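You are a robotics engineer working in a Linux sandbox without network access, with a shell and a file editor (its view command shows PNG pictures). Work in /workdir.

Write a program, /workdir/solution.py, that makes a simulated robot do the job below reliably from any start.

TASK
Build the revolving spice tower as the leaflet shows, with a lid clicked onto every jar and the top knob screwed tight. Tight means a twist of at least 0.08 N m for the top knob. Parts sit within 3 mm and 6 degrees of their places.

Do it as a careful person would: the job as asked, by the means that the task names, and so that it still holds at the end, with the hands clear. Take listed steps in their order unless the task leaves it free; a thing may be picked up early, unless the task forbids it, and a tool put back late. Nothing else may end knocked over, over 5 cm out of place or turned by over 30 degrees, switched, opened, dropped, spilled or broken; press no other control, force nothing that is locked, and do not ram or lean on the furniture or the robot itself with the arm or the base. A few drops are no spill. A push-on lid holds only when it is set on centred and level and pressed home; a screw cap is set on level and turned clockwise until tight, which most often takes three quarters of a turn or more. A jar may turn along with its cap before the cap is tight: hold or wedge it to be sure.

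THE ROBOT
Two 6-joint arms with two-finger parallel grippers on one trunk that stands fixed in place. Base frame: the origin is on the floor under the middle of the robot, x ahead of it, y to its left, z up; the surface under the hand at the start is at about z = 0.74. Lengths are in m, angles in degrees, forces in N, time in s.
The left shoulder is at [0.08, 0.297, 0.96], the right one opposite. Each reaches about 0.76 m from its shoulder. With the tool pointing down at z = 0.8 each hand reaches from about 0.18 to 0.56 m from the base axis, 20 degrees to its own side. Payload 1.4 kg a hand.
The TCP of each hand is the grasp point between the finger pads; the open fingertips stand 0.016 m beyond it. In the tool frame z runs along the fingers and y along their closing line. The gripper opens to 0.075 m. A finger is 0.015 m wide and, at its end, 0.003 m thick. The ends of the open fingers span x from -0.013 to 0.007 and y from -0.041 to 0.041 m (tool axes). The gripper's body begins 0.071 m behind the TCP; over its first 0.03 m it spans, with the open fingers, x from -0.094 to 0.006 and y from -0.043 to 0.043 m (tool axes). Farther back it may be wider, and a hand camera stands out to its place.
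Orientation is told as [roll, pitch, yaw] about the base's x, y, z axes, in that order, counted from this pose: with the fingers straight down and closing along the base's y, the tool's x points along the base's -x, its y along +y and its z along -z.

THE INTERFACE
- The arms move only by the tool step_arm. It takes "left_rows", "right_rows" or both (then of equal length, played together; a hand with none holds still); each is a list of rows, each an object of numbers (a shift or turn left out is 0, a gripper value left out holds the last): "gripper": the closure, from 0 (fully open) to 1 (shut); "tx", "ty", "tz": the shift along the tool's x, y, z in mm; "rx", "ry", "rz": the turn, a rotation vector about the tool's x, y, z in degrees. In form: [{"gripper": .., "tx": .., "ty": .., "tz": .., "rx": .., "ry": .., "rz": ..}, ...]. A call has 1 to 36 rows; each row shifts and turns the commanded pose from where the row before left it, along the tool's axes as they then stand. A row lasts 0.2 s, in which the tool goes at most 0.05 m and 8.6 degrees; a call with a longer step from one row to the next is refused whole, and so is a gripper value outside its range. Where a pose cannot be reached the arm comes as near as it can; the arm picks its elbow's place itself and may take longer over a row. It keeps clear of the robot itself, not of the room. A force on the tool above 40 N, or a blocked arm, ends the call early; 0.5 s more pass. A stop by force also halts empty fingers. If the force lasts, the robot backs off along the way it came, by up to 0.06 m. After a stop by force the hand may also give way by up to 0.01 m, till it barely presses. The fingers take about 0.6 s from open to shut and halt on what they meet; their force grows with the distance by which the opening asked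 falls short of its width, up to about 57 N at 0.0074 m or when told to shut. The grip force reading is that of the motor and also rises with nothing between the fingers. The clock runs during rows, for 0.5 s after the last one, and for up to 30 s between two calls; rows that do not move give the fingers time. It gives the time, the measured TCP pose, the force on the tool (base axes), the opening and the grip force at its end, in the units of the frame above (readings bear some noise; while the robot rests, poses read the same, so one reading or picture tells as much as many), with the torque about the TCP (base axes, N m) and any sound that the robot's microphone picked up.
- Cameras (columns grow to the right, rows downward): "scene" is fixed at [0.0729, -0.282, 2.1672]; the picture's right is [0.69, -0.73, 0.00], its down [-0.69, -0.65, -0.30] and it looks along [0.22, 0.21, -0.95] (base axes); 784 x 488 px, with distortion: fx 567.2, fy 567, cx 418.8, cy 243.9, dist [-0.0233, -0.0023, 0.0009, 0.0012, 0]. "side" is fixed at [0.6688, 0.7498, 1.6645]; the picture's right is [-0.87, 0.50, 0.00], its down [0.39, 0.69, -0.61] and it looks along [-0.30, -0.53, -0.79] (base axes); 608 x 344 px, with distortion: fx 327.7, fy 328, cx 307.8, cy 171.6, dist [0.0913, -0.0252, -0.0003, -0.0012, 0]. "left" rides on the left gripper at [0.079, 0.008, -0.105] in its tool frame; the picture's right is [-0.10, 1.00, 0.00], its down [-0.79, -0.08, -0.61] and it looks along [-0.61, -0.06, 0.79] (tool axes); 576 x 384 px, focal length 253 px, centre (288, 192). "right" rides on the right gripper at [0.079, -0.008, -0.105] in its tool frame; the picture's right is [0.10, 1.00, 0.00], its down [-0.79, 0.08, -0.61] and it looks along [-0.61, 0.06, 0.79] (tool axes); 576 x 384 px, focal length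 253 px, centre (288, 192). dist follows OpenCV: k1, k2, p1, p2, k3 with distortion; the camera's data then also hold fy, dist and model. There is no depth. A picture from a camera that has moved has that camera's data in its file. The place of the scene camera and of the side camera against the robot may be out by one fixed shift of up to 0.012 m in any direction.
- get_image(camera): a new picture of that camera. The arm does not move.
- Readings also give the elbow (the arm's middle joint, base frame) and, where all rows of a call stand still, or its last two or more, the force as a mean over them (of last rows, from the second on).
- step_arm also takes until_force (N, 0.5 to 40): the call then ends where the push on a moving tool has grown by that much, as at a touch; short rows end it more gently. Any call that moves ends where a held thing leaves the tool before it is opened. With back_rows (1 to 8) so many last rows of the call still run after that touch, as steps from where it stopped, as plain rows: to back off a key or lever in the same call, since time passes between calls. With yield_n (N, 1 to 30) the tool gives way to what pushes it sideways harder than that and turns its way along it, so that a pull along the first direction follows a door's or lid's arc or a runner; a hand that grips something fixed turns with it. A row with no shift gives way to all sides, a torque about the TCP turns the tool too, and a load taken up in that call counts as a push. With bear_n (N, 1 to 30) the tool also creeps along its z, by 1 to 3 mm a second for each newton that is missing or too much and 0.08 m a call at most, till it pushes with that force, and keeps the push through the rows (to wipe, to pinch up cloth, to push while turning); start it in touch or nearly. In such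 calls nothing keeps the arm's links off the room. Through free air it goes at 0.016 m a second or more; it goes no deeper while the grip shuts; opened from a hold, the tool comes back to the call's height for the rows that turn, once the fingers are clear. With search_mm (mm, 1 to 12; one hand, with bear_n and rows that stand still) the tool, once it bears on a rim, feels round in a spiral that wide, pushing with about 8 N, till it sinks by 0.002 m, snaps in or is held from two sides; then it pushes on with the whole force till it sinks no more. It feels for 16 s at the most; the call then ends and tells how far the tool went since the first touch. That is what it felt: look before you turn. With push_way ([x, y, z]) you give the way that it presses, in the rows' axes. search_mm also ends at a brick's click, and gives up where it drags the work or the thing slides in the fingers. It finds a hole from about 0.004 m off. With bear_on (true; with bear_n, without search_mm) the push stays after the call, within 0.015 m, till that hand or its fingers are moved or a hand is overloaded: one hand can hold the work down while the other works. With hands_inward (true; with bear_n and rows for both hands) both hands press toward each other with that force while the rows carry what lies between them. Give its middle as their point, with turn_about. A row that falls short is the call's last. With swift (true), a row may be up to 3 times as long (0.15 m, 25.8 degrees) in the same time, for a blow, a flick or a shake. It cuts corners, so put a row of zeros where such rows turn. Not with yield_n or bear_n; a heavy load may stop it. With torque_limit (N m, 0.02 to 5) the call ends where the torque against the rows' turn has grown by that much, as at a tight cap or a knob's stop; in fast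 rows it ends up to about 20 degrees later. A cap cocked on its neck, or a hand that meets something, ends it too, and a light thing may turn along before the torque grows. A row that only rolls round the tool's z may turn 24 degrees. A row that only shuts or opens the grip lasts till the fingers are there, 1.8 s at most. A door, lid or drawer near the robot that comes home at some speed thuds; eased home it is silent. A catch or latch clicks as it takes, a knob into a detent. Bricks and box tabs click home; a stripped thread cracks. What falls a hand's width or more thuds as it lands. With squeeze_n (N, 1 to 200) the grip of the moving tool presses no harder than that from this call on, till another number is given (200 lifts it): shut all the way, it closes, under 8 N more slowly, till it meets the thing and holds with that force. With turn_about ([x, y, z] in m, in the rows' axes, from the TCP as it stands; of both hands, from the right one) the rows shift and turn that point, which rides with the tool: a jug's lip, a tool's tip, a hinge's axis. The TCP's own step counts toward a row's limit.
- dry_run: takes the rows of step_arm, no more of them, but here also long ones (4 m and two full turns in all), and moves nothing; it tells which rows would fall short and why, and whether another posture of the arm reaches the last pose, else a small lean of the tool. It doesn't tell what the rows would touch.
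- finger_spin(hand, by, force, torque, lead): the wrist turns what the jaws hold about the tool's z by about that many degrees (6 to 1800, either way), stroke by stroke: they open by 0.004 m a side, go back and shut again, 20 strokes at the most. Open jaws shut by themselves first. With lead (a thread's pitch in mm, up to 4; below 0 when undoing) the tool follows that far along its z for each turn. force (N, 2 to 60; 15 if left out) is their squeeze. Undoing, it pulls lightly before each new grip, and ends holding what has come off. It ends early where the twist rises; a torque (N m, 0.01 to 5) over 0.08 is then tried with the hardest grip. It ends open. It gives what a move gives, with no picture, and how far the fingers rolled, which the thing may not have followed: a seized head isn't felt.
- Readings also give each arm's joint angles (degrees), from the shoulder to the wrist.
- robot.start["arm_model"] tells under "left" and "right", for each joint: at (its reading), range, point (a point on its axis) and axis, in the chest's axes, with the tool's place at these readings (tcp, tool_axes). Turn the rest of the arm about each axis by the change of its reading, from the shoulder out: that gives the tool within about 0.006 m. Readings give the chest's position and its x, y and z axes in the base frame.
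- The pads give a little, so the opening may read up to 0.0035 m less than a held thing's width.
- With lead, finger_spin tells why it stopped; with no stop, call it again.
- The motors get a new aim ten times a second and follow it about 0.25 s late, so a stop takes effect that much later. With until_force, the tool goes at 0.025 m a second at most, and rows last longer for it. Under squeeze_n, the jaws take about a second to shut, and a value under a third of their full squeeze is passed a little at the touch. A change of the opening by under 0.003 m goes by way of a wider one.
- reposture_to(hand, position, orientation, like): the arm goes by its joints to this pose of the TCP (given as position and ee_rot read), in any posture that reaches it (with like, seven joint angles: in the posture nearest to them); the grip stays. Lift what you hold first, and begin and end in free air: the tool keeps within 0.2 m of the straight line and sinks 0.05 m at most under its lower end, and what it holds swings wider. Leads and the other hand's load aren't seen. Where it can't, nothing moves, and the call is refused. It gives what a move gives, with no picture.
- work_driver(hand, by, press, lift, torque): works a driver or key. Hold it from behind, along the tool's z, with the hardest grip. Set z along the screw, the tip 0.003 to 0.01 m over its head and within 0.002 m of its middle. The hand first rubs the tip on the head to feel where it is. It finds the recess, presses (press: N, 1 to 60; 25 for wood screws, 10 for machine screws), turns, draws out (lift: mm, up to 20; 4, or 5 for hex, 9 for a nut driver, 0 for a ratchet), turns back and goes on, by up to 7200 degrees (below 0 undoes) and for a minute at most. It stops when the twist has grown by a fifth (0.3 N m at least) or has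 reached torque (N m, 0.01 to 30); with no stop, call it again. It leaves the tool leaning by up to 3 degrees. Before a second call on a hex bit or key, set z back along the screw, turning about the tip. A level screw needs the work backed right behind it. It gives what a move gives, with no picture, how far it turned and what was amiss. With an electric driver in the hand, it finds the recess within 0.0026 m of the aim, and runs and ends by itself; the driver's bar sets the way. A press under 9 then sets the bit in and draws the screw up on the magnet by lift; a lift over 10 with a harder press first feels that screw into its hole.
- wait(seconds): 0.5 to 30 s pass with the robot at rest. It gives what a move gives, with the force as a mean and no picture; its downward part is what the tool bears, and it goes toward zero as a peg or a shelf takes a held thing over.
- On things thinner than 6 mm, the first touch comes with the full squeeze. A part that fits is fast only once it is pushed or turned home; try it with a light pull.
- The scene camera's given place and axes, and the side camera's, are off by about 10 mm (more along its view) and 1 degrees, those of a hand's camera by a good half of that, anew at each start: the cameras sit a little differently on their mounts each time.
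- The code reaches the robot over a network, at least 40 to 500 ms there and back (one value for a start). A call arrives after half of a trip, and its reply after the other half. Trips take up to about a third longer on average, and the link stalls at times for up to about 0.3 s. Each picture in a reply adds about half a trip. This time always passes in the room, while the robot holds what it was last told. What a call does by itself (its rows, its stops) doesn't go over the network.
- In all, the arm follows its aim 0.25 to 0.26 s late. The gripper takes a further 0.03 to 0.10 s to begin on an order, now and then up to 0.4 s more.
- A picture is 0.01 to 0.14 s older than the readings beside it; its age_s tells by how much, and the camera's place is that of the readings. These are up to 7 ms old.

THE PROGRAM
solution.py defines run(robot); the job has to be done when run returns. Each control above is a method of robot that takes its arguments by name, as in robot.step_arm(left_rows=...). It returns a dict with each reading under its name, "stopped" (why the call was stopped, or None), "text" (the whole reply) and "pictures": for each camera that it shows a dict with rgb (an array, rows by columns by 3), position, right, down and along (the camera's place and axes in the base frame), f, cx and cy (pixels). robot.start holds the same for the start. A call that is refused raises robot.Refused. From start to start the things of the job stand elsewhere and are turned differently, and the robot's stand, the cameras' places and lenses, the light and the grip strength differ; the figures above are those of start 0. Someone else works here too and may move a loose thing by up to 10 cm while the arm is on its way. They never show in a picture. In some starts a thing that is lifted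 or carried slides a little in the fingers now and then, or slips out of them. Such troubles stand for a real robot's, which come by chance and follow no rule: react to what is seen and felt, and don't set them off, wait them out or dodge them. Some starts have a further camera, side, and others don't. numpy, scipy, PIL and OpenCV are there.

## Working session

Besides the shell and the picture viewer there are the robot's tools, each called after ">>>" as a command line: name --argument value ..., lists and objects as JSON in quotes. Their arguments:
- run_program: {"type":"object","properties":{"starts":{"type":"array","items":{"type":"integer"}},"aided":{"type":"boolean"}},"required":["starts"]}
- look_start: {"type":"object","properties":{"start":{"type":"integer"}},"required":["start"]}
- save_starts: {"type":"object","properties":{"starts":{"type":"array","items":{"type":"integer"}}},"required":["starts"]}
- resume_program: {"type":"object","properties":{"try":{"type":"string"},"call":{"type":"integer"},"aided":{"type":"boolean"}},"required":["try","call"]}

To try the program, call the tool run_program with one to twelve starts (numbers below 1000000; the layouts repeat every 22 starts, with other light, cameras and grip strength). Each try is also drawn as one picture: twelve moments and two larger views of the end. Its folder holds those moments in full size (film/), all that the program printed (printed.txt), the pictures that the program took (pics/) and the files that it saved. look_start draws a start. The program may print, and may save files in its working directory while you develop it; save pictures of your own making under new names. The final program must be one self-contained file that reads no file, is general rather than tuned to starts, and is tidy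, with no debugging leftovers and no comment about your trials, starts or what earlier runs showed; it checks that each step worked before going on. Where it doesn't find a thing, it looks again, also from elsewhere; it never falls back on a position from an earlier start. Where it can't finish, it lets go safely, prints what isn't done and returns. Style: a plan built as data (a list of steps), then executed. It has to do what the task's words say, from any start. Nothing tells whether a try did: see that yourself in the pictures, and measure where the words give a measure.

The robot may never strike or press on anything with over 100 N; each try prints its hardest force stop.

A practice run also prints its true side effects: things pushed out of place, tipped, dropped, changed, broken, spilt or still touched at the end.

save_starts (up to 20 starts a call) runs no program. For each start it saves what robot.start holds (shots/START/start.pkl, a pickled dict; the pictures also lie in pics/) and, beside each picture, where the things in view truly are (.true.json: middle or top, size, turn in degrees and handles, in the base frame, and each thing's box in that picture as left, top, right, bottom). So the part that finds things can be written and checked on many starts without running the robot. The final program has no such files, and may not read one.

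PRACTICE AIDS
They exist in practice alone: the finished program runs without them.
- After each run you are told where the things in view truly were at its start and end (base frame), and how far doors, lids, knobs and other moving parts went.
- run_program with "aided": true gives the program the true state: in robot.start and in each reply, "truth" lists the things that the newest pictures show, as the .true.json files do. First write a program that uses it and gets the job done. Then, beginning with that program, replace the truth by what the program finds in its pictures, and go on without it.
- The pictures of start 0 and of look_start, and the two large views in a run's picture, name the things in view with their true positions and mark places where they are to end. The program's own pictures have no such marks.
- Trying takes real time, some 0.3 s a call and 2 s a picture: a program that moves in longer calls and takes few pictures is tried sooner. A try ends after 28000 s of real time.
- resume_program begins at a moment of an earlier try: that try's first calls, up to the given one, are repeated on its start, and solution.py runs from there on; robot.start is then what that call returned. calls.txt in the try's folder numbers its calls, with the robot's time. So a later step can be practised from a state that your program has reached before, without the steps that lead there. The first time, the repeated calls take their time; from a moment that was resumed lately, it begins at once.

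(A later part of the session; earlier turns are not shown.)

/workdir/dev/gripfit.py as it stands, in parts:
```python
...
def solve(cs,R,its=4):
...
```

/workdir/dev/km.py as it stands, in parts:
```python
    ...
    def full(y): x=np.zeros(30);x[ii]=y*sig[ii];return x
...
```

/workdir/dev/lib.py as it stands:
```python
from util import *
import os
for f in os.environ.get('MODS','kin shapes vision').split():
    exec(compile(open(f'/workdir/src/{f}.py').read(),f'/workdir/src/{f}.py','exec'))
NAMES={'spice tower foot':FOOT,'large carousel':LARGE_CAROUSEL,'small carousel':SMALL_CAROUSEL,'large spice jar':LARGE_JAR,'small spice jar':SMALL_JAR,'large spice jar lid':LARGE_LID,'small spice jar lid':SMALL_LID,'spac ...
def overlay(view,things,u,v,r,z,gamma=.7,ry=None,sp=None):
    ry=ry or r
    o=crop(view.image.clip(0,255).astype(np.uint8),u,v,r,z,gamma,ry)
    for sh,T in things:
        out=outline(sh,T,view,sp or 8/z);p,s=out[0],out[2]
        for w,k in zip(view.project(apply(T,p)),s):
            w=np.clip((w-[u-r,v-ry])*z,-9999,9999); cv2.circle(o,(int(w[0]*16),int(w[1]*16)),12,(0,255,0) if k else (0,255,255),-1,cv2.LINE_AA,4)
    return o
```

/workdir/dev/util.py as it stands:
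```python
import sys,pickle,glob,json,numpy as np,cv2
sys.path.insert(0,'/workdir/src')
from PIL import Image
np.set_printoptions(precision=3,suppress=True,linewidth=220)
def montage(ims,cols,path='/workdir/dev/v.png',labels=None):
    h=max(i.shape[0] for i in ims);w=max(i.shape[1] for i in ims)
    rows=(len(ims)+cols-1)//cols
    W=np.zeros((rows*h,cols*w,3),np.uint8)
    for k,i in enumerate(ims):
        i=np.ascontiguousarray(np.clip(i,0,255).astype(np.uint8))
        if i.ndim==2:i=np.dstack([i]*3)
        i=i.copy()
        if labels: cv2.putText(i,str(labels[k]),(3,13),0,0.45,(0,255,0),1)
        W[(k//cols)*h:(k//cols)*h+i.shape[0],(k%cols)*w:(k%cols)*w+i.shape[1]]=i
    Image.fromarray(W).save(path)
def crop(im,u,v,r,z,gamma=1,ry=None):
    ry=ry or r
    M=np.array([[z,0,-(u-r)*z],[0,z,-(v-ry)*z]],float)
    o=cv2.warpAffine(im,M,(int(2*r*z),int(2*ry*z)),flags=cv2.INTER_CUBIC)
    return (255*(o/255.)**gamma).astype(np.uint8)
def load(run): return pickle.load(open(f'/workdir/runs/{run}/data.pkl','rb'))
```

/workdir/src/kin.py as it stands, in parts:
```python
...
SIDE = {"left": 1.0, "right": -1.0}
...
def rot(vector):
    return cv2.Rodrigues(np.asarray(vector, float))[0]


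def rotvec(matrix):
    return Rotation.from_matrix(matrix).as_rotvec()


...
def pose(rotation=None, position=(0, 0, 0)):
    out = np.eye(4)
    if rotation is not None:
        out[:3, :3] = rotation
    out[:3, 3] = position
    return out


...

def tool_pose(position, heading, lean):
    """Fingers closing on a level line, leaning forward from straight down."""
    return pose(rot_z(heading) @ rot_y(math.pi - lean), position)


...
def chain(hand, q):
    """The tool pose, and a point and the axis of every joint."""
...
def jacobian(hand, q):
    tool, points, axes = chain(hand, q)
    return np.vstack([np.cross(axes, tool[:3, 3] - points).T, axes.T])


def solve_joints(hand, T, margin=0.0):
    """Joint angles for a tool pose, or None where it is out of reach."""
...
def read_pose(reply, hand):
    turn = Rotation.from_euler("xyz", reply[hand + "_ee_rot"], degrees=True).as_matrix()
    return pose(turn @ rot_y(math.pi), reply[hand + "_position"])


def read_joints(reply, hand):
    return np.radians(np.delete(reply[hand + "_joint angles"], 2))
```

>>> run_program --starts '[22,23,24,26,27,28,29,30,32,33,34,35]' --aided true

```text
start 22: the program ran to its end; ended at 131 s after 78 calls; force stops 0; side effects: none; picture: runs/005_start22/film.png
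truly, at the start (base frame, m): spice tower foot middle [0.49, 0.09, 0.838], turned -90.0 degrees; large carousel middle [0.521, 0.269, 0.764], turned -2.0 degrees; large spice jar middle [0.281, 0.16, 0.767], turned -78.0 degrees; large spice jar middle [0.367, 0.369, 0.776], turned -16.0 degrees; large spice jar middle [0.276, 0.244, 0.767], turned -97.0 degrees; large spice jar middle [0.555, 0.519, 0.767], turned 14.0 degrees; small carousel middle [0.528, -0.095, 0.78], turned -90.0 degrees; small spice jar middle [0.5, -0.197, 0.772], turned 18.0 degrees; small spice jar middle [0.418, -0.106, 0.772], turned 117.0 degrees; small spice jar middle [0.334, -0.088, 0.772], turned 115.0 degrees; small spice jar middle [0.712, -0.176, 0.763], turned 163.0 degrees; spacer tube middle [0.279, 0.082, 0.75], turned 89.0 degrees; large spice jar lid middle [0.366, 0.567, 0.746], turned -6.0 degrees; large spice jar lid middle [0.714, 0.42, 0.746], turned 68.0 degrees; large spice jar lid middle [0.28, 0.431, 0.746], turned -116.0 degrees; large spice jar lid middle [0.482, 0.387, 0.755], turned 102.0 degrees
truly, at the end (base frame, m): spice tower foot middle [0.49, 0.09, 0.838], turned -90.0 degrees; large carousel middle [0.521, 0.269, 0.764], turned -2.0 degrees; large spice jar middle [0.281, 0.16, 0.767], turned -78.0 degrees; large spice jar middle [0.367, 0.369, 0.776], turned -16.0 degrees; large spice jar middle [0.276, 0.244, 0.767], turned -97.0 degrees; large spice jar middle [0.555, 0.519, 0.767], turned 14.0 degrees; small carousel middle [0.528, -0.095, 0.78], turned -90.0 degrees; small spice jar middle [0.5, -0.197, 0.772], turned 18.0 degrees; small spice jar middle [0.418, -0.106, 0.772], turned 117.0 degrees; small spice jar middle [0.334, -0.088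, 0.772], turned 115.0 degrees; small spice jar middle [0.712, -0.176, 0.763], turned 163.0 degrees; spacer tube middle [0.279, 0.082, 0.75], turned 89.0 degrees; large spice jar lid middle [0.366, 0.567, 0.746], turned -6.0 degrees; large spice jar lid middle [0.714, 0.42, 0.746], turned 68.0 degrees; large spice jar lid middle [0.28, 0.431, 0.746], turned -116.0 degrees; large spice jar lid middle [0.482, 0.387, 0.755], turned 102.0 degrees
21 139

start 23: the program ran to its end; ended at 107 s after 78 calls; force stops 0; side effects: none; picture: runs/005_start23/film.png
truly, at the start (base frame, m): spice tower foot middle [0.49, 0.09, 0.838], turned -90.0 degrees; large carousel middle [0.523, 0.302, 0.764], turned 84.0 degrees; large spice jar middle [0.258, 0.217, 0.761], turned 96.0 degrees; large spice jar middle [0.327, 0.073, 0.776], turned 114.0 degrees; large spice jar middle [0.283, 0.491, 0.767], turned 131.0 degrees; large spice jar middle [0.287, 0.367, 0.767], turned -94.0 degrees; small carousel middle [0.528, -0.095, 0.78], turned -90.0 degrees; small spice jar middle [0.521, -0.199, 0.772], turned 57.0 degrees; small spice jar middle [0.309, -0.333, 0.763], turned 14.0 degrees; small spice jar middle [0.259, -0.145, 0.758], turned 88.0 degrees; small spice jar middle [0.292, -0.022, 0.763], turned -62.0 degrees; spacer tube middle [0.278, -0.21, 0.767], turned -85.0 degrees; large spice jar lid middle [0.458, 0.538, 0.746], turned 98.0 degrees; large spice jar lid middle [0.627, 0.466, 0.751], turned 59.0 degrees; large spice jar lid middle [0.71, 0.363, 0.746], turned 159.0 degrees; large spice jar lid middle [0.361, 0.526, 0.746], turned -67.0 degrees
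truly, at the end (base frame, m): spice tower foot middle [0.49, 0.09, 0.838], turned -90.0 degrees; large carousel middle [0.523, 0.302, 0.764], turned 84.0 degrees; large spice jar middle [0.258, 0.217, 0.761], turned 96.0 degrees; large spice jar middle [0.327, 0.073, 0.776], turned 114.0 degrees; large spice jar middle [0.283, 0.491, 0.767], turned 131.0 degrees; large spice jar middle [0.287, 0.367, 0.767], turned -94.0 degrees; small carousel middle [0.528, -0.095, 0.78], turned -90.0 degrees; small spice jar middle [0.521, -0.199, 0.772], turned 57.0 degrees; small spice jar middle [0.309, -0.333, 0.763], turned 14.0 degrees; small spice jar middle [0.259, -0.145, 0.758], turned 88.0 degrees; small spice jar middle [0.292, -0.022, 0.763], turned -62.0 degrees; spacer tube middle [0.278, -0.21, 0.767], turned -85.0 degrees; large spice jar lid middle [0.458, 0.538, 0.746], turned 98.0 degrees; large spice jar lid middle [0.627, 0.466, 0.751], turned 59.0 degrees; large spice jar lid middle [0.71, 0.363, 0.746], turned 159.0 degrees; large spice jar lid middle [0.361, 0.526, 0.746], turned -67.0 degrees
21 121

start 24: the program ran to its end; ended at 102 s after 78 calls; force stops 0; side effects: none; picture: runs/005_start24/film.png
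truly, at the start (base frame, m): spice tower foot middle [0.569, 0.034, 0.838], turned -109.0 degrees; large carousel middle [0.578, 0.225, 0.764], turned -90.0 degrees; large spice jar middle [0.333, 0.079, 0.767], turned 122.0 degrees; large spice jar middle [0.424, 0.156, 0.776], turned 93.0 degrees; large spice jar middle [0.643, 0.47, 0.767], turned 83.0 degrees; large spice jar middle [0.794, 0.344, 0.767], turned 65.0 degrees; small carousel middle [0.556, -0.149, 0.78], turned 10.0 degrees; small spice jar middle [0.341, -0.386, 0.763], turned -82.0 degrees; small spice jar middle [0.549, -0.431, 0.763], turned -148.0 degrees; small spice jar middle [0.431, -0.425, 0.763], turned -92.0 degrees; small spice jar middle [0.734, -0.318, 0.763], turned -10.0 degrees; spacer tube middle [0.318, -0.118, 0.767], turned 178.0 degrees; large spice jar lid middle [0.413, 0.437, 0.752], turned 90.0 degrees; large spice jar lid middle [0.421, 0.226, 0.755], turned -176.0 degrees; large spice jar lid middle [0.331, 0.418, 0.746], turned 155.0 degrees; large spice jar lid middle [0.438, 0.348, 0.755], turned 18.0 degrees
truly, at the end (base frame, m): spice tower foot middle [0.569, 0.034, 0.838], turned -109.0 degrees; large carousel middle [0.578, 0.225, 0.764], turned -90.0 degrees; large spice jar middle [0.333, 0.079, 0.767], turned 122.0 degrees; large spice jar middle [0.424, 0.156, 0.776], turned 93.0 degrees; large spice jar middle [0.643, 0.47, 0.767], turned 83.0 degrees; large spice jar middle [0.794, 0.344, 0.767], turned 65.0 degrees; small carousel middle [0.556, -0.149, 0.78], turned 10.0 degrees; small spice jar middle [0.341, -0.386, 0.763], turned -82.0 degrees; small spice jar middle [0.549, -0.431, 0.763], turned -148.0 degrees; small spice jar middle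 [0.431, -0.425, 0.763], turned -92.0 degrees; small spice jar middle [0.734, -0.318, 0.763], turned -10.0 degrees; spacer tube middle [0.318, -0.118, 0.767], turned 178.0 degrees; large spice jar lid middle [0.413, 0.437, 0.752], turned 90.0 degrees; large spice jar lid middle [0.421, 0.226, 0.755], turned -176.0 degrees; large spice jar lid middle [0.331, 0.418, 0.746], turned 155.0 degrees; large spice jar lid middle [0.438, 0.348, 0.755], turned 18.0 degrees
21 115

start 26: the program ran to its end; ended at 103 s after 78 calls; force stops 0; side effects: none; picture: runs/005_start26/film.png
truly, at the start (base frame, m): spice tower foot middle [0.56, -0.026, 0.838], turned 158.0 degrees; large carousel middle [0.578, 0.175, 0.764], turned -90.0 degrees; large spice jar middle [0.335, 0.022, 0.767], turned 37.0 degrees; large spice jar middle [0.323, 0.114, 0.767], turned 1.0 degrees; large spice jar middle [0.317, 0.23, 0.767], turned 40.0 degrees; large spice jar middle [0.419, 0.429, 0.767], turned -158.0 degrees; small carousel middle [0.578, -0.195, 0.78], turned -90.0 degrees; small spice jar middle [0.339, -0.156, 0.767], turned 109.0 degrees; small spice jar middle [0.328, -0.227, 0.763], turned 31.0 degrees; small spice jar middle [0.405, -0.488, 0.763], turned 38.0 degrees; small spice jar middle [0.546, -0.472, 0.763], turned -106.0 degrees; spacer tube middle [0.471, -0.21, 0.776], turned -1.0 degrees; large spice jar lid middle [0.435, 0.122, 0.755], turned 0.0 degrees; large spice jar lid middle [0.57, 0.424, 0.746], turned 2.0 degrees; large spice jar lid middle [0.432, 0.229, 0.755], turned -100.0 degrees; large spice jar lid middle [0.401, 0.31, 0.755], turned 157.0 degrees
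truly, at the end (base frame, m): spice tower foot middle [0.56, -0.026, 0.838], turned 158.0 degrees; large carousel middle [0.578, 0.175, 0.764], turned -90.0 degrees; large spice jar middle [0.335, 0.022, 0.767], turned 37.0 degrees; large spice jar middle [0.323, 0.114, 0.767], turned 1.0 degrees; large spice jar middle [0.317, 0.23, 0.767], turned 40.0 degrees; large spice jar middle [0.419, 0.429, 0.767], turned -158.0 degrees; small carousel middle [0.578, -0.195, 0.78], turned -90.0 degrees; small spice jar middle [0.339, -0.156, 0.767], turned 109.0 degrees; small spice jar middle [0.328, -0.227, 0.763], turned 31.0 degrees; small spice jar middle [0.405, -0.488, 0.763], turned 38.0 degrees; small spice jar middle [0.546, -0.472, 0.763], turned -106.0 degrees; spacer tube middle [0.471, -0.21, 0.776], turned -1.0 degrees; large spice jar lid middle [0.435, 0.122, 0.755], turned 0.0 degrees; large spice jar lid middle [0.57, 0.424, 0.746], turned 2.0 degrees; large spice jar lid middle [0.432, 0.229, 0.755], turned -100.0 degrees; large spice jar lid middle [0.401, 0.31, 0.755], turned 157.0 degrees
21 118

start 27: the program ran to its end; ended at 107 s after 78 calls; force stops 0; side effects: none; picture: runs/005_start27/film.png
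truly, at the start (base frame, m): spice tower foot middle [0.54, -0.01, 0.838], turned -90.0 degrees; large carousel middle [0.578, 0.175, 0.764], turned -90.0 degrees; large spice jar middle [0.338, -0.092, 0.772], turned -75.0 degrees; large spice jar middle [0.419, 0.016, 0.776], turned 3.0 degrees; large spice jar middle [0.563, 0.341, 0.776], turned -49.0 degrees; large spice jar middle [0.462, 0.191, 0.776], turned 80.0 degrees; small carousel middle [0.578, -0.195, 0.78], turned -90.0 degrees; small spice jar middle [0.363, 0.045, 0.772], turned 98.0 degrees; small spice jar middle [0.46, -0.2, 0.772], turned -34.0 degrees; small spice jar middle [0.492, -0.322, 0.772], turned 107.0 degrees; small spice jar middle [0.766, -0.272, 0.763], turned 93.0 degrees; spacer tube middle [0.314, 0.004, 0.767], turned -34.0 degrees; large spice jar lid middle [0.491, 0.289, 0.755], turned 178.0 degrees; large spice jar lid middle [0.317, 0.26, 0.746], turned -50.0 degrees; large spice jar lid middle [0.659, 0.315, 0.755], turned 60.0 degrees; large spice jar lid middle [0.522, 0.431, 0.746], turned -73.0 degrees
truly, at the end (base frame, m): spice tower foot middle [0.54, -0.01, 0.838], turned -90.0 degrees; large carousel middle [0.578, 0.175, 0.764], turned -90.0 degrees; large spice jar middle [0.338, -0.092, 0.772], turned -75.0 degrees; large spice jar middle [0.419, 0.016, 0.776], turned 3.0 degrees; large spice jar middle [0.563, 0.341, 0.776], turned -49.0 degrees; large spice jar middle [0.462, 0.191, 0.776], turned 80.0 degrees; small carousel middle [0.578, -0.195, 0.78], turned -90.0 degrees; small spice jar middle [0.363, 0.045, 0.772], turned 98.0 degrees; small spice jar middle [0.46, -0.2, 0.772], turned -34.0 degrees; small spice jar middle [0.492, -0.322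, 0.772], turned 107.0 degrees; small spice jar middle [0.766, -0.272, 0.763], turned 93.0 degrees; spacer tube middle [0.314, 0.004, 0.767], turned -34.0 degrees; large spice jar lid middle [0.491, 0.289, 0.755], turned 178.0 degrees; large spice jar lid middle [0.317, 0.26, 0.746], turned -50.0 degrees; large spice jar lid middle [0.659, 0.315, 0.755], turned 60.0 degrees; large spice jar lid middle [0.522, 0.431, 0.746], turned -73.0 degrees
21 118

start 28: the program ran to its end; ended at 104 s after 78 calls; force stops 0; side effects: none; picture: runs/005_start28/film.png
truly, at the start (base frame, m): spice tower foot middle [0.54, -0.06, 0.838], turned -90.0 degrees; large carousel middle [0.533, 0.11, 0.764], turned -7.0 degrees; large spice jar middle [0.345, -0.104, 0.773], turned -96.0 degrees; large spice jar middle [0.454, 0.238, 0.776], turned -33.0 degrees; large spice jar middle [0.74, 0.241, 0.767], turned 16.0 degrees; large spice jar middle [0.328, 0.22, 0.767], turned -173.0 degrees; small carousel middle [0.701, -0.442, 0.777], turned 5.0 degrees; small spice jar middle [0.329, 0.047, 0.763], turned 113.0 degrees; small spice jar middle [0.322, -0.248, 0.763], turned -114.0 degrees; small spice jar middle [0.31, -0.42, 0.758], turned 96.0 degrees; small spice jar middle [0.56, -0.535, 0.763], turned 162.0 degrees; spacer tube middle [0.404, 0.076, 0.776], turned 7.0 degrees; large spice jar lid middle [0.557, 0.292, 0.755], turned -121.0 degrees; large spice jar lid middle [0.336, 0.304, 0.746], turned 0.0 degrees; large spice jar lid middle [0.649, 0.411, 0.746], turned 144.0 degrees; large spice jar lid middle [0.466, 0.329, 0.753], turned -84.0 degrees
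truly, at the end (base frame, m): spice tower foot middle [0.54, -0.06, 0.838], turned -90.0 degrees; large carousel middle [0.533, 0.11, 0.764], turned -7.0 degrees; large spice jar middle [0.345, -0.104, 0.773], turned -96.0 degrees; large spice jar middle [0.454, 0.238, 0.776], turned -33.0 degrees; large spice jar middle [0.74, 0.241, 0.767], turned 16.0 degrees; large spice jar middle [0.328, 0.22, 0.767], turned -173.0 degrees; small carousel middle [0.701, -0.442, 0.777], turned 5.0 degrees; small spice jar middle [0.329, 0.047, 0.763], turned 113.0 degrees; small spice jar middle [0.322, -0.248, 0.763], turned -114.0 degrees; small spice jar middle [0.31, -0.42, 0.758], turned 96.0 degrees; small spice jar middle [0.56, -0.535, 0.763], turned 162.0 degrees; spacer tube middle [0.404, 0.076, 0.776], turned 7.0 degrees; large spice jar lid middle [0.557, 0.292, 0.755], turned -121.0 degrees; large spice jar lid middle [0.336, 0.304, 0.746], turned 0.0 degrees; large spice jar lid middle [0.649, 0.411, 0.746], turned 144.0 degrees; large spice jar lid middle [0.466, 0.329, 0.753], turned -84.0 degrees
21 109

start 29: the program ran to its end; ended at 114 s after 78 calls; force stops 0; side effects: none; picture: runs/005_start29/film.png
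truly, at the start (base frame, m): spice tower foot middle [0.526, 0.044, 0.838], turned 168.0 degrees; large carousel middle [0.521, 0.262, 0.764], turned -91.0 degrees; large spice jar middle [0.363, 0.242, 0.776], turned 89.0 degrees; large spice jar middle [0.286, 0.181, 0.767], turned 17.0 degrees; large spice jar middle [0.376, 0.516, 0.767], turned -111.0 degrees; large spice jar middle [0.279, 0.26, 0.767], turned -51.0 degrees; small carousel middle [0.528, -0.145, 0.78], turned -90.0 degrees; small spice jar middle [0.358, 0.086, 0.772], turned 154.0 degrees; small spice jar middle [0.689, -0.324, 0.763], turned 55.0 degrees; small spice jar middle [0.677, -0.226, 0.763], turned -104.0 degrees; small spice jar middle [0.444, -0.247, 0.772], turned 166.0 degrees; spacer tube middle [0.276, 0.357, 0.75], turned 95.0 degrees; large spice jar lid middle [0.383, 0.175, 0.755], turned -29.0 degrees; large spice jar lid middle [0.425, 0.419, 0.755], turned 52.0 degrees; large spice jar lid middle [0.697, 0.343, 0.746], turned 48.0 degrees; large spice jar lid middle [0.604, 0.48, 0.746], turned 101.0 degrees
truly, at the end (base frame, m): spice tower foot middle [0.526, 0.044, 0.838], turned 168.0 degrees; large carousel middle [0.521, 0.262, 0.764], turned -91.0 degrees; large spice jar middle [0.363, 0.242, 0.776], turned 89.0 degrees; large spice jar middle [0.286, 0.181, 0.767], turned 17.0 degrees; large spice jar middle [0.376, 0.516, 0.767], turned -111.0 degrees; large spice jar middle [0.279, 0.26, 0.767], turned -51.0 degrees; small carousel middle [0.528, -0.145, 0.78], turned -90.0 degrees; small spice jar middle [0.358, 0.086, 0.772], turned 154.0 degrees; small spice jar middle [0.689, -0.324, 0.763], turned 55.0 degrees; small spice jar middle [0.677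, -0.226, 0.763], turned -104.0 degrees; small spice jar middle [0.444, -0.247, 0.772], turned 166.0 degrees; spacer tube middle [0.276, 0.357, 0.75], turned 95.0 degrees; large spice jar lid middle [0.383, 0.175, 0.755], turned -29.0 degrees; large spice jar lid middle [0.425, 0.419, 0.755], turned 52.0 degrees; large spice jar lid middle [0.697, 0.343, 0.746], turned 48.0 degrees; large spice jar lid middle [0.604, 0.48, 0.746], turned 101.0 degrees
21 118

start 30: the program ran to its end; ended at 103 s after 78 calls; force stops 0; side effects: none; picture: runs/005_start30/film.png
truly, at the start (base frame, m): spice tower foot middle [0.54, -0.06, 0.838], turned -90.0 degrees; large carousel middle [0.556, 0.117, 0.764], turned -7.0 degrees; large spice jar middle [0.323, 0.027, 0.767], turned 1.0 degrees; large spice jar middle [0.401, 0.159, 0.776], turned 39.0 degrees; large spice jar middle [0.525, 0.28, 0.776], turned 177.0 degrees; large spice jar middle [0.45, 0.318, 0.776], turned -29.0 degrees; small carousel middle [0.577, -0.278, 0.78], turned -22.0 degrees; small spice jar middle [0.412, -0.369, 0.772], turned 89.0 degrees; small spice jar middle [0.396, -0.013, 0.772], turned 57.0 degrees; small spice jar middle [0.328, -0.07, 0.763], turned -1.0 degrees; small spice jar middle [0.334, -0.498, 0.758], turned -174.0 degrees; spacer tube middle [0.328, 0.096, 0.767], turned -164.0 degrees; large spice jar lid middle [0.571, 0.413, 0.746], turned -53.0 degrees; large spice jar lid middle [0.741, 0.315, 0.746], turned 41.0 degrees; large spice jar lid middle [0.358, 0.393, 0.746], turned 84.0 degrees; large spice jar lid middle [0.379, 0.237, 0.755], turned 97.0 degrees
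truly, at the end (base frame, m): spice tower foot middle [0.54, -0.06, 0.838], turned -90.0 degrees; large carousel middle [0.556, 0.117, 0.764], turned -7.0 degrees; large spice jar middle [0.323, 0.027, 0.767], turned 1.0 degrees; large spice jar middle [0.401, 0.159, 0.776], turned 39.0 degrees; large spice jar middle [0.525, 0.28, 0.776], turned 177.0 degrees; large spice jar middle [0.45, 0.318, 0.776], turned -29.0 degrees; small carousel middle [0.577, -0.278, 0.78], turned -22.0 degrees; small spice jar middle [0.412, -0.369, 0.772], turned 89.0 degrees; small spice jar middle [0.396, -0.013, 0.772], turned 57.0 degrees; small spice jar middle [0.328, -0.07, 0.763], turned -1.0 degrees; small spice jar middle [0.334, -0.498, 0.758], turned -174.0 degrees; spacer tube middle [0.328, 0.096, 0.767], turned -164.0 degrees; large spice jar lid middle [0.571, 0.413, 0.746], turned -53.0 degrees; large spice jar lid middle [0.741, 0.315, 0.746], turned 41.0 degrees; large spice jar lid middle [0.358, 0.393, 0.746], turned 84.0 degrees; large spice jar lid middle [0.379, 0.237, 0.755], turned 97.0 degrees
21 111

start 32: the program ran to its end; ended at 103 s after 78 calls; force stops 0; side effects: none; picture: runs/005_start32/film.png
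truly, at the start (base frame, m): spice tower foot middle [0.44, 0.14, 0.838], turned -90.0 degrees; large carousel middle [0.478, 0.325, 0.764], turned -90.0 degrees; large spice jar middle [0.305, 0.255, 0.776], turned -90.0 degrees; large spice jar middle [0.268, 0.328, 0.776], turned 163.0 degrees; large spice jar middle [0.297, 0.433, 0.776], turned 60.0 degrees; large spice jar middle [0.577, 0.448, 0.772], turned -167.0 degrees; small carousel middle [0.452, -0.07, 0.78], turned -140.0 degrees; small spice jar middle [0.235, 0.223, 0.763], turned 111.0 degrees; small spice jar middle [0.641, -0.258, 0.763], turned -90.0 degrees; small spice jar middle [0.316, -0.178, 0.772], turned -160.0 degrees; small spice jar middle [0.628, -0.087, 0.763], turned 164.0 degrees; spacer tube middle [0.326, 0.334, 0.776], turned -159.0 degrees; large spice jar lid middle [0.311, 0.171, 0.755], turned 83.0 degrees; large spice jar lid middle [0.277, 0.59, 0.746], turned 76.0 degrees; large spice jar lid middle [0.319, 0.509, 0.755], turned 81.0 degrees; large spice jar lid middle [0.481, 0.555, 0.746], turned -105.0 degrees
truly, at the end (base frame, m): spice tower foot middle [0.44, 0.14, 0.838], turned -90.0 degrees; large carousel middle [0.478, 0.325, 0.764], turned -90.0 degrees; large spice jar middle [0.305, 0.255, 0.776], turned -90.0 degrees; large spice jar middle [0.268, 0.328, 0.776], turned 163.0 degrees; large spice jar middle [0.297, 0.433, 0.776], turned 60.0 degrees; large spice jar middle [0.577, 0.448, 0.772], turned -167.0 degrees; small carousel middle [0.452, -0.07, 0.78], turned -140.0 degrees; small spice jar middle [0.235, 0.223, 0.763], turned 111.0 degrees; small spice jar middle [0.641, -0.258, 0.763], turned -90.0 degrees; small spice jar middle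 [0.316, -0.178, 0.772], turned -160.0 degrees; small spice jar middle [0.628, -0.087, 0.763], turned 164.0 degrees; spacer tube middle [0.326, 0.334, 0.776], turned -159.0 degrees; large spice jar lid middle [0.311, 0.171, 0.755], turned 83.0 degrees; large spice jar lid middle [0.277, 0.59, 0.746], turned 76.0 degrees; large spice jar lid middle [0.319, 0.509, 0.755], turned 81.0 degrees; large spice jar lid middle [0.481, 0.555, 0.746], turned -105.0 degrees
21 116

start 33: the program ran to its end; ended at 102 s after 78 calls; force stops 0; side effects: none; picture: runs/005_start33/film.png
truly, at the start (base frame, m): spice tower foot middle [0.54, 0.04, 0.838], turned -90.0 degrees; large carousel middle [0.578, 0.225, 0.764], turned -90.0 degrees; large spice jar middle [0.422, 0.295, 0.776], turned -172.0 degrees; large spice jar middle [0.364, 0.493, 0.767], turned -143.0 degrees; large spice jar middle [0.337, 0.397, 0.771], turned -109.0 degrees; large spice jar middle [0.443, 0.393, 0.776], turned -90.0 degrees; small carousel middle [0.578, -0.145, 0.78], turned -90.0 degrees; small spice jar middle [0.335, 0.15, 0.763], turned -65.0 degrees; small spice jar middle [0.681, -0.408, 0.763], turned 55.0 degrees; small spice jar middle [0.445, -0.408, 0.763], turned -100.0 degrees; small spice jar middle [0.721, -0.246, 0.763], turned 36.0 degrees; spacer tube middle [0.324, 0.004, 0.75], turned -95.0 degrees; large spice jar lid middle [0.551, 0.516, 0.746], turned 6.0 degrees; large spice jar lid middle [0.334, 0.272, 0.746], turned 14.0 degrees; large spice jar lid middle [0.676, 0.351, 0.752], turned 142.0 degrees; large spice jar lid middle [0.457, 0.226, 0.755], turned -89.0 degrees
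truly, at the end (base frame, m): spice tower foot middle [0.54, 0.04, 0.838], turned -90.0 degrees; large carousel middle [0.578, 0.225, 0.764], turned -90.0 degrees; large spice jar middle [0.422, 0.295, 0.776], turned -172.0 degrees; large spice jar middle [0.364, 0.493, 0.767], turned -143.0 degrees; large spice jar middle [0.337, 0.397, 0.771], turned -109.0 degrees; large spice jar middle [0.443, 0.393, 0.776], turned -90.0 degrees; small carousel middle [0.578, -0.145, 0.78], turned -90.0 degrees; small spice jar middle [0.335, 0.15, 0.763], turned -65.0 degrees; small spice jar middle [0.681, -0.408, 0.763], turned 55.0 degrees; small spice jar middle [0.445, -0.408, 0.763], turned -100.0 degrees; small spice jar middle [0.721, -0.246, 0.763], turned 36.0 degrees; spacer tube middle [0.324, 0.004, 0.75], turned -95.0 degrees; large spice jar lid middle [0.551, 0.516, 0.746], turned 6.0 degrees; large spice jar lid middle [0.334, 0.272, 0.746], turned 14.0 degrees; large spice jar lid middle [0.676, 0.351, 0.752], turned 142.0 degrees; large spice jar lid middle [0.457, 0.226, 0.755], turned -89.0 degrees
21 107

start 34: the program ran to its end; ended at 131 s after 78 calls; force stops 0; side effects: none; picture: runs/005_start34/film.png
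truly, at the start (base frame, m): spice tower foot middle [0.526, -0.107, 0.838], turned 90.0 degrees; large carousel middle [0.528, 0.075, 0.764], turned -90.0 degrees; large spice jar middle [0.693, 0.136, 0.767], turned -117.0 degrees; large spice jar middle [0.262, 0.098, 0.762], turned -92.0 degrees; large spice jar middle [0.35, 0.21, 0.776], turned 2.0 degrees; large spice jar middle [0.617, 0.358, 0.767], turned -91.0 degrees; small carousel middle [0.528, -0.295, 0.78], turned -90.0 degrees; small spice jar middle [0.273, -0.109, 0.763], turned -74.0 degrees; small spice jar middle [0.414, -0.397, 0.772], turned 44.0 degrees; small spice jar middle [0.273, -0.281, 0.763], turned -121.0 degrees; small spice jar middle [0.523, -0.458, 0.772], turned -66.0 degrees; spacer tube middle [0.34, 0.015, 0.776], turned -96.0 degrees; large spice jar lid middle [0.427, 0.158, 0.755], turned -90.0 degrees; large spice jar lid middle [0.532, 0.202, 0.755], turned 82.0 degrees; large spice jar lid middle [0.494, 0.278, 0.753], turned 173.0 degrees; large spice jar lid middle [0.379, 0.347, 0.746], turned 160.0 degrees
truly, at the end (base frame, m): spice tower foot middle [0.526, -0.107, 0.838], turned 90.0 degrees; large carousel middle [0.528, 0.075, 0.764], turned -90.0 degrees; large spice jar middle [0.693, 0.136, 0.767], turned -117.0 degrees; large spice jar middle [0.262, 0.098, 0.762], turned -92.0 degrees; large spice jar middle [0.35, 0.21, 0.776], turned 2.0 degrees; large spice jar middle [0.617, 0.358, 0.767], turned -91.0 degrees; small carousel middle [0.528, -0.295, 0.78], turned -90.0 degrees; small spice jar middle [0.273, -0.109, 0.763], turned -74.0 degrees; small spice jar middle [0.414, -0.397, 0.772], turned 44.0 degrees; small spice jar middle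 [0.273, -0.281, 0.763], turned -121.0 degrees; small spice jar middle [0.523, -0.458, 0.772], turned -66.0 degrees; spacer tube middle [0.34, 0.015, 0.776], turned -96.0 degrees; large spice jar lid middle [0.427, 0.158, 0.755], turned -90.0 degrees; large spice jar lid middle [0.532, 0.202, 0.755], turned 82.0 degrees; large spice jar lid middle [0.494, 0.278, 0.753], turned 173.0 degrees; large spice jar lid middle [0.379, 0.347, 0.746], turned 160.0 degrees
21 143

start 35: the program ran to its end; ended at 107 s after 78 calls; force stops 0; side effects: none; picture: runs/005_start35/film.png
truly, at the start (base frame, m): spice tower foot middle [0.428, 0.229, 0.838], turned -111.0 degrees; large carousel middle [0.478, 0.425, 0.764], turned -90.0 degrees; large spice jar middle [0.231, 0.341, 0.767], turned 161.0 degrees; large spice jar middle [0.351, 0.431, 0.776], turned 3.0 degrees; large spice jar middle [0.286, 0.671, 0.767], turned -110.0 degrees; large spice jar middle [0.234, 0.543, 0.767], turned -75.0 degrees; small carousel middle [0.48, 0.005, 0.78], turned -88.0 degrees; small spice jar middle [0.24, 0.193, 0.763], turned 13.0 degrees; small spice jar middle [0.577, -0.178, 0.763], turned 57.0 degrees; small spice jar middle [0.241, -0.083, 0.767], turned 32.0 degrees; small spice jar middle [0.362, -0.235, 0.763], turned 137.0 degrees; spacer tube middle [0.427, 0.11, 0.776], turned -48.0 degrees; large spice jar lid middle [0.353, 0.546, 0.755], turned -135.0 degrees; large spice jar lid middle [0.221, 0.459, 0.746], turned -123.0 degrees; large spice jar lid middle [0.451, 0.7, 0.746], turned 40.0 degrees; large spice jar lid middle [0.648, 0.618, 0.746], turned -4.0 degrees
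truly, at the end (base frame, m): spice tower foot middle [0.428, 0.229, 0.838], turned -111.0 degrees; large carousel middle [0.478, 0.425, 0.764], turned -90.0 degrees; large spice jar middle [0.231, 0.341, 0.767], turned 161.0 degrees; large spice jar middle [0.351, 0.431, 0.776], turned 3.0 degrees; large spice jar middle [0.286, 0.671, 0.767], turned -110.0 degrees; large spice jar middle [0.234, 0.543, 0.767], turned -75.0 degrees; small carousel middle [0.48, 0.005, 0.78], turned -88.0 degrees; small spice jar middle [0.24, 0.193, 0.763], turned 13.0 degrees; small spice jar middle [0.577, -0.178, 0.763], turned 57.0 degrees; small spice jar middle [0.241, -0.083, 0.767], turned 32.0 degrees; small spice jar middle [0.362, -0.235, 0.763], turned 137.0 degrees; spacer tube middle [0.427, 0.11, 0.776], turned -48.0 degrees; large spice jar lid middle [0.353, 0.546, 0.755], turned -135.0 degrees; large spice jar lid middle [0.221, 0.459, 0.746], turned -123.0 degrees; large spice jar lid middle [0.451, 0.7, 0.746], turned 40.0 degrees; large spice jar lid middle [0.648, 0.618, 0.746], turned -4.0 degrees
21 118
```

```bash
cd /workdir/dev; cat > id1.py <<'E'
from lib import *
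np.set_printoptions(precision=2)
for run,h in(('005_start23','left'),):
    d=load(run);L=d['log'][-40:]
    for c,r in L:
        q=solve_joints(h,read_pose(r,h),-1);qc=solve_joints(h,c[h],-1)
        tau=jacobian(h,q).T@np.r_[r[h+'_force'],r[h+'_moment']]
        print(r['t'],np.degrees(qc[1]).round(1),np.degrees(read_joints(r,h)),np.degrees(q-qc).round(1),tau.round(1)[:3],tau[3:].round(2))
E
python3 id1.py
```

```text
54.6 -0.6 [-76.6   0.2  99.4  70.9  89.8  -1.6] [ 0.4  0.8 -0.4  0.1  0.2  0.3] [ 0.2 -0.1 -0.6] [-0.45 -0.14  0.08]
56.8 42.2 [-79.6  40.5  58.   46.7  89.4   0.1] [ 0.4 -1.7  2.3 -0.4 -0.6  0.1] [0.3 1.1 1.9] [ 1.52 -0.08 -0.01]
58.5 47.2 [-75.4  45.8  52.6  51.1  94.2   4.6] [-0.4 -1.4  2.1 -1.2 -0.8 -0.4] [-0.4  1.4  2.4] [ 1.91  0.1  -0.09]
61.1 47.2 [-75.4  45.8  52.5  51.1  94.2   4.5] [-0.4 -1.4  1.9 -1.1 -0.8 -0.5] [-0.2  1.1  1.9] [ 1.61  0.02 -0.07]
61.9 46.7 [-75.6  46.   52.1  51.2  94.1   4.5] [-0.1 -0.7  1.1 -0.6 -0.4 -0.1] [-0.   0.4  0.8] [0.74 0.01 0.03]
62.7 46.2 [-75.7  46.   51.9  51.2  94.    4.4] [ 0.3 -0.1  0.3  0.1  0.1  0.5] [-0.3  1.4  2.1] [ 1.68  0.05 -0.  ]
63.7 45.7 [-76.4  46.   51.8  50.8  93.4   3.8] [ 0.1  0.3 -0.2  0.  -0.1  0.3] [ 0.7 -1.2 -2.1] [-1.75 -0.18  0.08]
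64.6 45.2 [-76.9  46.   52.   50.6  92.9   3.2] [ 0.1  0.8 -0.5  0.3 -0.2  0.2] [ 0.3 -0.8 -1.2] [-0.99 -0.07  0.06]
65.4 44.7 [-77.3  45.7  53.1  49.7  92.7   3. ] [ 0.2  1.   0.2 -0.2  0.2  0.5] [0.4 0.  0. ] [ 0.04 -0.11  0.04]
66.4 44.2 [-77.9  45.4  53.6  49.1  92.1   2.2] [ 0.1  1.2  0.1 -0.2  0.1  0.2] [ 0.   0.3 -0.1] [-0.32  0.03  0.02]
67.3 43.7 [-78.2  45.   53.8  48.7  91.7   1.7] [ 0.2  1.3 -0.3 -0.   0.1  0.1] [ 0.4 -0.2 -1.4] [-1.54 -0.1   0.06]
68.5 43.2 [-78.8  44.5  54.2  48.1  91.1   1.6] [ 0.2  1.3 -0.4 -0.   0.1  0.6] [ 0.4  0.1 -0.5] [-0.57 -0.06  0.05]
69.4 42.7 [-79.3  44.4  54.2  48.2  90.5   1. ] [ 0.2  1.8 -1.   0.5  0.1  0.5] [ 0.5 -0.2 -0.8] [-0.76 -0.13  0.09]
70.2 43.0 [-79.2  44.   54.7  47.9  90.6   1. ] [-0.1  1.   0.1 -0.2 -0.2  0.2] [ 0.6 -0.6 -1.6] [-1.41 -0.19  0.08]
71.1 43.3 [-79.1  44.   54.8  48.1  90.7   1.1] [-0.2  0.7  0.4 -0.3 -0.4 -0.1] [-0.3  0.7  0.8] [ 0.52  0.03 -0.05]
71.9 43.6 [-79.   44.   54.9  48.   90.7   1.1] [-0.4  0.4  0.8 -0.6 -0.7 -0.3] [-0.4  0.2  0.1] [ 0.05  0.08 -0.02]
72.7 43.9 [-78.6  43.9  54.9  48.   91.    1.7] [-0.3  0.1  1.  -0.9 -0.7  0. ] [-0.3 -0.6 -1.3] [-1.09  0.02 -0.03]
73.6 44.2 [-78.3  44.   54.4  48.7  91.2   1.7] [-0.3 -0.2  0.8 -0.5 -0.8 -0.3] [-0.3  1.7  2.7] [ 2.1   0.07 -0.07]
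74.4 44.5 [-78.   44.   54.4  48.6  91.4   1.8] [-0.2 -0.5  1.1 -0.9 -0.9 -0.4] [-0.5  0.3  0.2] [ 0.09  0.14 -0.06]
75.2 44.8 [-77.6  44.1  54.   49.1  91.8   2.4] [-0.2 -0.8  1.2 -0.8 -0.7 -0.2] [0.2 0.6 1.2] [ 1.1  -0.11 -0.03]
76.0 45.1 [-77.5  44.1  54.   49.1  91.9   2.6] [-0.3 -0.9  1.2 -1.  -0.9 -0.3] [ 0.1 -0.2  0.4] [ 0.52 -0.04  0.03]
76.9 45.4 [-77.1  44.7  53.2  49.9  92.3   3.1] [-0.3 -0.8  1.  -0.5 -0.8 -0.1] [0.2 1.2 1.9] [ 1.53 -0.1  -0.03]
77.8 45.7 [-76.8  44.7  53.3  49.9  92.5   3.3] [-0.3 -1.   1.3 -0.9 -1.  -0.2] [-0.6  0.3  0.9] [ 0.88  0.18 -0.12]
78.6 46.0 [-76.5  44.9  53.3  49.9  92.9   3.7] [-0.3 -1.2  1.6 -1.2 -1.  -0.1] [0.3 0.7 1.7] [ 1.53 -0.08 -0.06]
79.5 46.3 [-76.2  45.4  52.7  50.6  93.2   4. ] [-0.3 -0.9  1.2 -0.7 -0.9 -0.1] [0.2 0.5 1.3] [ 1.21 -0.14 -0.03]
80.6 40.3 [-81.6  41.3  57.9  45.4  88.   -1.4] [ 0.3  1.   0.5 -0.  -0.1  0.5] [ 0.4  0.2 -0.5] [-0.65 -0.1   0.06]
81.7 46.3 [-76.3  44.8  53.4  49.8  93.4   3.6] [-0.5 -1.5  2.1 -1.7 -0.8 -0.5] [0.4 0.  1. ] [ 1.13 -0.15 -0.04]
85.0 40.3 [-81.6  41.5  57.3  45.6  88.3  -1.5] [ 0.3  1.2 -0.2  0.3  0.2  0.4] [ 0.2 -0.  -1.2] [-1.32 -0.01  0.01]
88.0 46.3 [-76.2  45.5  52.2  50.4  93.    4.1] [-0.3 -0.8  0.8 -1.  -1.1 -0.1] [-0.2  0.4  1.1] [ 1.05  0.07 -0.07]
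94.7 46.3 [-76.2  45.6  52.2  50.4  93.    4.1] [-0.3 -0.8  0.8 -1.  -1.1 -0. ] [-0.4 -0.1  0.7] [ 0.94  0.08 -0.05]
96.9 1.9 [-79.6   2.8 106.5  55.5  90.1   0.4] [ 0.4  0.9  0.1 -1.1  0.1  0.4] [ 0.2 -0.3 -1.3] [-1.02 -0.13  0.07]
98.5 6.9 [-75.3   6.6 102.3  61.   94.1   4.7] [-0.3 -0.4  0.9 -0.7 -0.9 -0.3] [-0.2  0.5  1.3] [ 0.79  0.06 -0.09]
99.3 6.2 [-75.6   6.6 102.2  60.8  94.    4.5] [ 0.1  0.4 -0.1  0.  -0.4  0.2] [-0.1  0.3  0.7] [ 0.53 -0.    0.06]
100.2 5.5 [-76.2   6.6 102.2  60.6  93.6   4. ] [ 0.3  1.1 -0.7  0.4 -0.   0.4] [ 0.3 -0.2 -0.8] [-0.51 -0.11  0.09]
101.0 4.8 [-76.9   6.  103.   59.6  93.    3. ] [ 0.2  1.3 -0.6  0.2  0.1  0.1] [ 0.1 -0.4 -1.1] [-0.6  -0.03  0.03]
101.8 4.1 [-77.5   5.2 103.7  58.9  92.3   2.6] [ 0.3  1.1 -0.6  0.2  0.1  0.4] [ 0.3 -0.  -0.8] [-0.73 -0.13  0.06]
102.6 3.4 [-78.4   4.5 104.7  58.1  91.7   1.5] [ 0.1  1.  -0.2 -0.1  0.1 -0. ] [ 0.1 -0.2 -1. ] [-0.69 -0.05  0.02]
103.5 2.7 [-79.1   3.5 105.7  57.3  90.9   1.1] [ 0.2  0.7  0.1 -0.2  0.1  0.3] [ 0.2 -0.4 -1.2] [-0.75 -0.03  0.08]
105.1 7.7 [-74.5   7.3 101.5  61.7  95.    5.4] [-0.2 -0.4  0.8 -0.7 -0.8 -0.3] [-0.4  0.5  1.7] [ 1.18  0.15 -0.12]
106.7 2.7 [-79.    3.7 105.5  57.3  90.8   1.3] [ 0.2  1.  -0.2 -0.2  0.   0.5] [ 0.1 -0.6 -1.5] [-0.87 -0.07  0.05]
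```

```bash
cd /workdir; python3 - <<'E'
s=open('src/kin.py').read()
s=s[:s.index('def read_joints')]+'''def read_joints(reply, hand):
    """The motors' angles, made finer than their rounding by the tool reading."""
    q = np.radians(np.delete(reply[hand + "_joint angles"], 2))
    weight = np.array([1 / 0.00015] * 3 + [1 / 0.0015] * 3)
    J = jacobian(hand, q) * weight[:, None]
    miss = difference(read_pose(reply, hand), chain(hand, q)[0]) * weight
    return q + np.linalg.solve(J.T @ J + np.eye(6) / 0.0007 ** 2, J.T @ miss)
'''
s=s.replace('''def tool_pose(''','''def nudged(T, twist):
    """T shifted, and turned about its own origin, along the base axes."""
    return pose(rot(twist[3:]) @ T[:3, :3], T[:3, 3] + twist[:3])


def difference(A, B):
    """The twist that nudges B onto A."""
    return np.r_[A[:3, 3] - B[:3, 3], rotvec(A[:3, :3] @ B[:3, :3].T)]


def tool_pose(''')
open('src/kin.py','w').write(s)
E
cd dev; cat >> util.py <<'E'
def plot(series,w=520,h=300,title='',ylim=None):
    im=np.full((h,w,3),255,np.uint8);cols=[(0,0,0),(220,0,0),(0,150,0),(0,0,220),(200,120,0),(160,0,160),(0,160,160)]
    ys=np.concatenate([s[1] for s in series]);xs=np.concatenate([s[0] for s in series]);lo,hi=ylim or (ys.min(),ys.max()+1e-9)
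    f=lambda x,y:(int(35+(x-xs.min())/(np.ptp(xs)+1e-9)*(w-45)),int(h-10-(y-lo)/(hi-lo)*(h-30)))
    for y in np.linspace(lo,hi,5): cv2.line(im,f(xs.min(),y),f(xs.max(),y),(225,225,225));cv2.putText(im,'%.1f'%y,(0,f(0,y)[1]),0,.35,(0,0,0))
    for k,(x,y) in enumerate(series):
        P=[f(a,b) for a,b in zip(x,y)];cv2.polylines(im,[np.array(P)],False,cols[k%7],1,cv2.LINE_AA)
        for p in P:cv2.circle(im,p,2,cols[k%7],-1)
    cv2.putText(im,title,(40,12),0,.45,(0,0,0));return im
E
cat > id1.py <<'E'
from lib import *
np.set_printoptions(precision=2)
ims=[]
for run in sorted(glob.glob('../runs/005_*')):
  d=load(run[8:]);L=d['log'][-40:]
  for h in SIDE:
    q=np.degrees([read_joints(r,h) for c,r in L]);qc=np.degrees([solve_joints(h,c[h],-1) for c,r in L]);e=q-qc
    print(run[-2:],h[0],'half',(e[9:13].mean(0)-e[20:25].mean(0))/2*[1,1,-1,1,1,1],'mid',(e[9:13].mean(0)+e[20:25].mean(0))/2,'near half',((e[34:38].mean(0)-e[[31,38]].mean(0))/2*[1,1,-1,1,1,1])[1:4],'mid',((e[34:38].mean(0)+e[[31,38]].mean(0))/2)[1:4])
    if len(ims)<6:
        x=np.arange(2,30);sg=[1,1,-1,1,1,1]
        ims.append(plot([(x,qc[2:30,0]-qc[2,0])]+[(x,(q[2:30,j]-qc[2,j])*sg[j]) for j in range(4)],h=400,title=run[-2:]+h))
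montage(ims,3)
E
python3 id1.py
```

```text
22 l half [0.3  0.85 0.42 0.32 0.4  0.29] mid [ 0.11 -0.31  0.3  -0.2   0.42 -0.03] near half [0.67 0.66 0.44] mid [-0.36  0.32 -0.27]
22 r half [0.31 0.82 0.33 0.26 0.34 0.34] mid [ 0.54  1.24 -0.49 -0.02  0.19  0.04] near half [0.71 0.75 0.54] mid [ 0.96  0.15 -0.51]
23 l half [0.27 1.16 0.8  0.45 0.52 0.27] mid [-0.06  0.2   0.49 -0.45 -0.42  0.11] near half [0.71 0.58 0.34] mid [ 0.31  0.26 -0.32]
23 r half [0.29 0.82 0.38 0.37 0.41 0.21] mid [ 0.11  0.38 -0.11 -0.17 -0.34  0.07] near half [0.58 0.62 0.47] mid [ 0.37  0.17 -0.41]
24 l half [0.29 1.   0.62 0.47 0.38 0.28] mid [-0.09 -0.26  0.47 -0.33 -0.42  0.1 ] near half [0.72 0.75 0.56] mid [-0.2   0.25 -0.25]
24 r half [0.3  1.03 0.79 0.65 0.48 0.3 ] mid [-0.12 -0.64  0.58 -0.17  0.33 -0.16] near half [0.7  0.66 0.46] mid [-0.57  0.33 -0.15]
26 l half [0.34 1.07 0.67 0.48 0.48 0.36] mid [ 0.24  0.67  0.5  -0.44  0.03  0.02] near half [0.63 0.63 0.41] mid [ 0.66  0.52 -0.65]
26 r half [0.23 1.03 0.77 0.68 0.43 0.34] mid [-0.15 -0.51  0.46 -0.34  0.09 -0.02] near half [0.61 0.6  0.49] mid [-0.56  0.51 -0.44]
27 l half [0.26 1.07 0.61 0.57 0.48 0.41] mid [ 0.2  -0.04 -0.57  0.48 -0.08  0.12] near half [0.68 0.59 0.42] mid [-0.2  -0.31  0.29]
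27 r half [0.3  0.93 0.52 0.49 0.35 0.4 ] mid [-0.26  0.51  2.99 -2.35 -1.59  0.62] near half [0.79 0.72 0.59] mid [ 1.03  2.03 -2.07]
28 l half [0.29 0.94 0.5  0.44 0.44 0.28] mid [ 0.11  1.2  -0.22 -0.1  -0.11 -0.06] near half [0.65 0.57 0.46] mid [ 1.07  0.17 -0.46]
28 r half [0.25 0.89 0.51 0.44 0.49 0.42] mid [ 0.33  0.74  0.32 -0.25 -0.19  0.2 ] near half [0.66 0.58 0.59] mid [ 0.82  0.32 -0.41]
29 l half [0.27 1.04 0.7  0.62 0.44 0.48] mid [-0.22 -0.88  0.74 -0.41  0.16  0.1 ] near half [0.7  0.66 0.58] mid [-0.7   0.39 -0.29]
29 r half [0.25 0.9  0.46 0.38 0.4  0.33] mid [ 0.19  0.27 -0.3  -0.07 -0.37  0.21] near half [0.58 0.52 0.39] mid [ 0.22 -0.07 -0.28]
30 l half [0.35 1.13 0.85 0.66 0.53 0.39] mid [-0.09  0.48  0.66 -0.34 -0.2  -0.01] near half [0.79 0.86 0.67] mid [ 0.76  0.4  -0.47]
30 r half [0.25 1.04 0.64 0.49 0.46 0.26] mid [ 0.37  0.9  -0.36  0.13 -0.1   0.12] near half [0.64 0.59 0.36] mid [ 0.61  0.25 -0.35]
32 l half [0.26 1.02 0.65 0.46 0.33 0.31] mid [-0.04  0.03  0.97 -0.4  -0.21  0.11] near half [0.77 0.75 0.47] mid [ 0.14  0.44 -0.2 ]
32 r half [0.27 0.87 0.59 0.6  0.4  0.35] mid [-0.03 -0.66  0.86 -0.59  0.12  0.19] near half [0.66 0.64 0.52] mid [-0.38  0.34 -0.4 ]
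33 l half [0.34 1.17 1.02 0.84 0.44 0.33] mid [-0.05  0.56 -0.    0.07 -0.14  0.03] near half [0.6  0.5  0.42] mid [ 0.42  0.23 -0.15]
33 r half [0.26 1.07 0.63 0.53 0.45 0.34] mid [ 0.15  1.13  0.31 -0.45 -0.24  0.15] near half [0.67 0.7  0.64] mid [ 1.08  0.49 -0.76]
34 l half [0.23 1.   0.54 0.48 0.45 0.26] mid [ 0.32  0.96  0.49 -0.52  0.    0.16] near half [0.61 0.51 0.46] mid [ 1.03  0.47 -0.66]
34 r half [0.18 0.9  0.45 0.39 0.47 0.38] mid [-0.06 -0.25  0.12 -0.18 -0.34 -0.02] near half [0.49 0.46 0.4 ] mid [-0.32  0.3  -0.41]
35 l half [0.37 1.14 0.91 0.74 0.51 0.36] mid [ 0.77  1.18 -2.28  1.55  0.95 -0.44] near half [0.6  0.55 0.39] mid [ 0.68 -1.31  1.02]
35 r half [0.33 0.91 0.47 0.25 0.39 0.25] mid [ 0.41  0.3  -2.54  1.91  0.41 -0.05] near half [0.75 0.74 0.53] mid [-0.34 -1.46  1.37]
```

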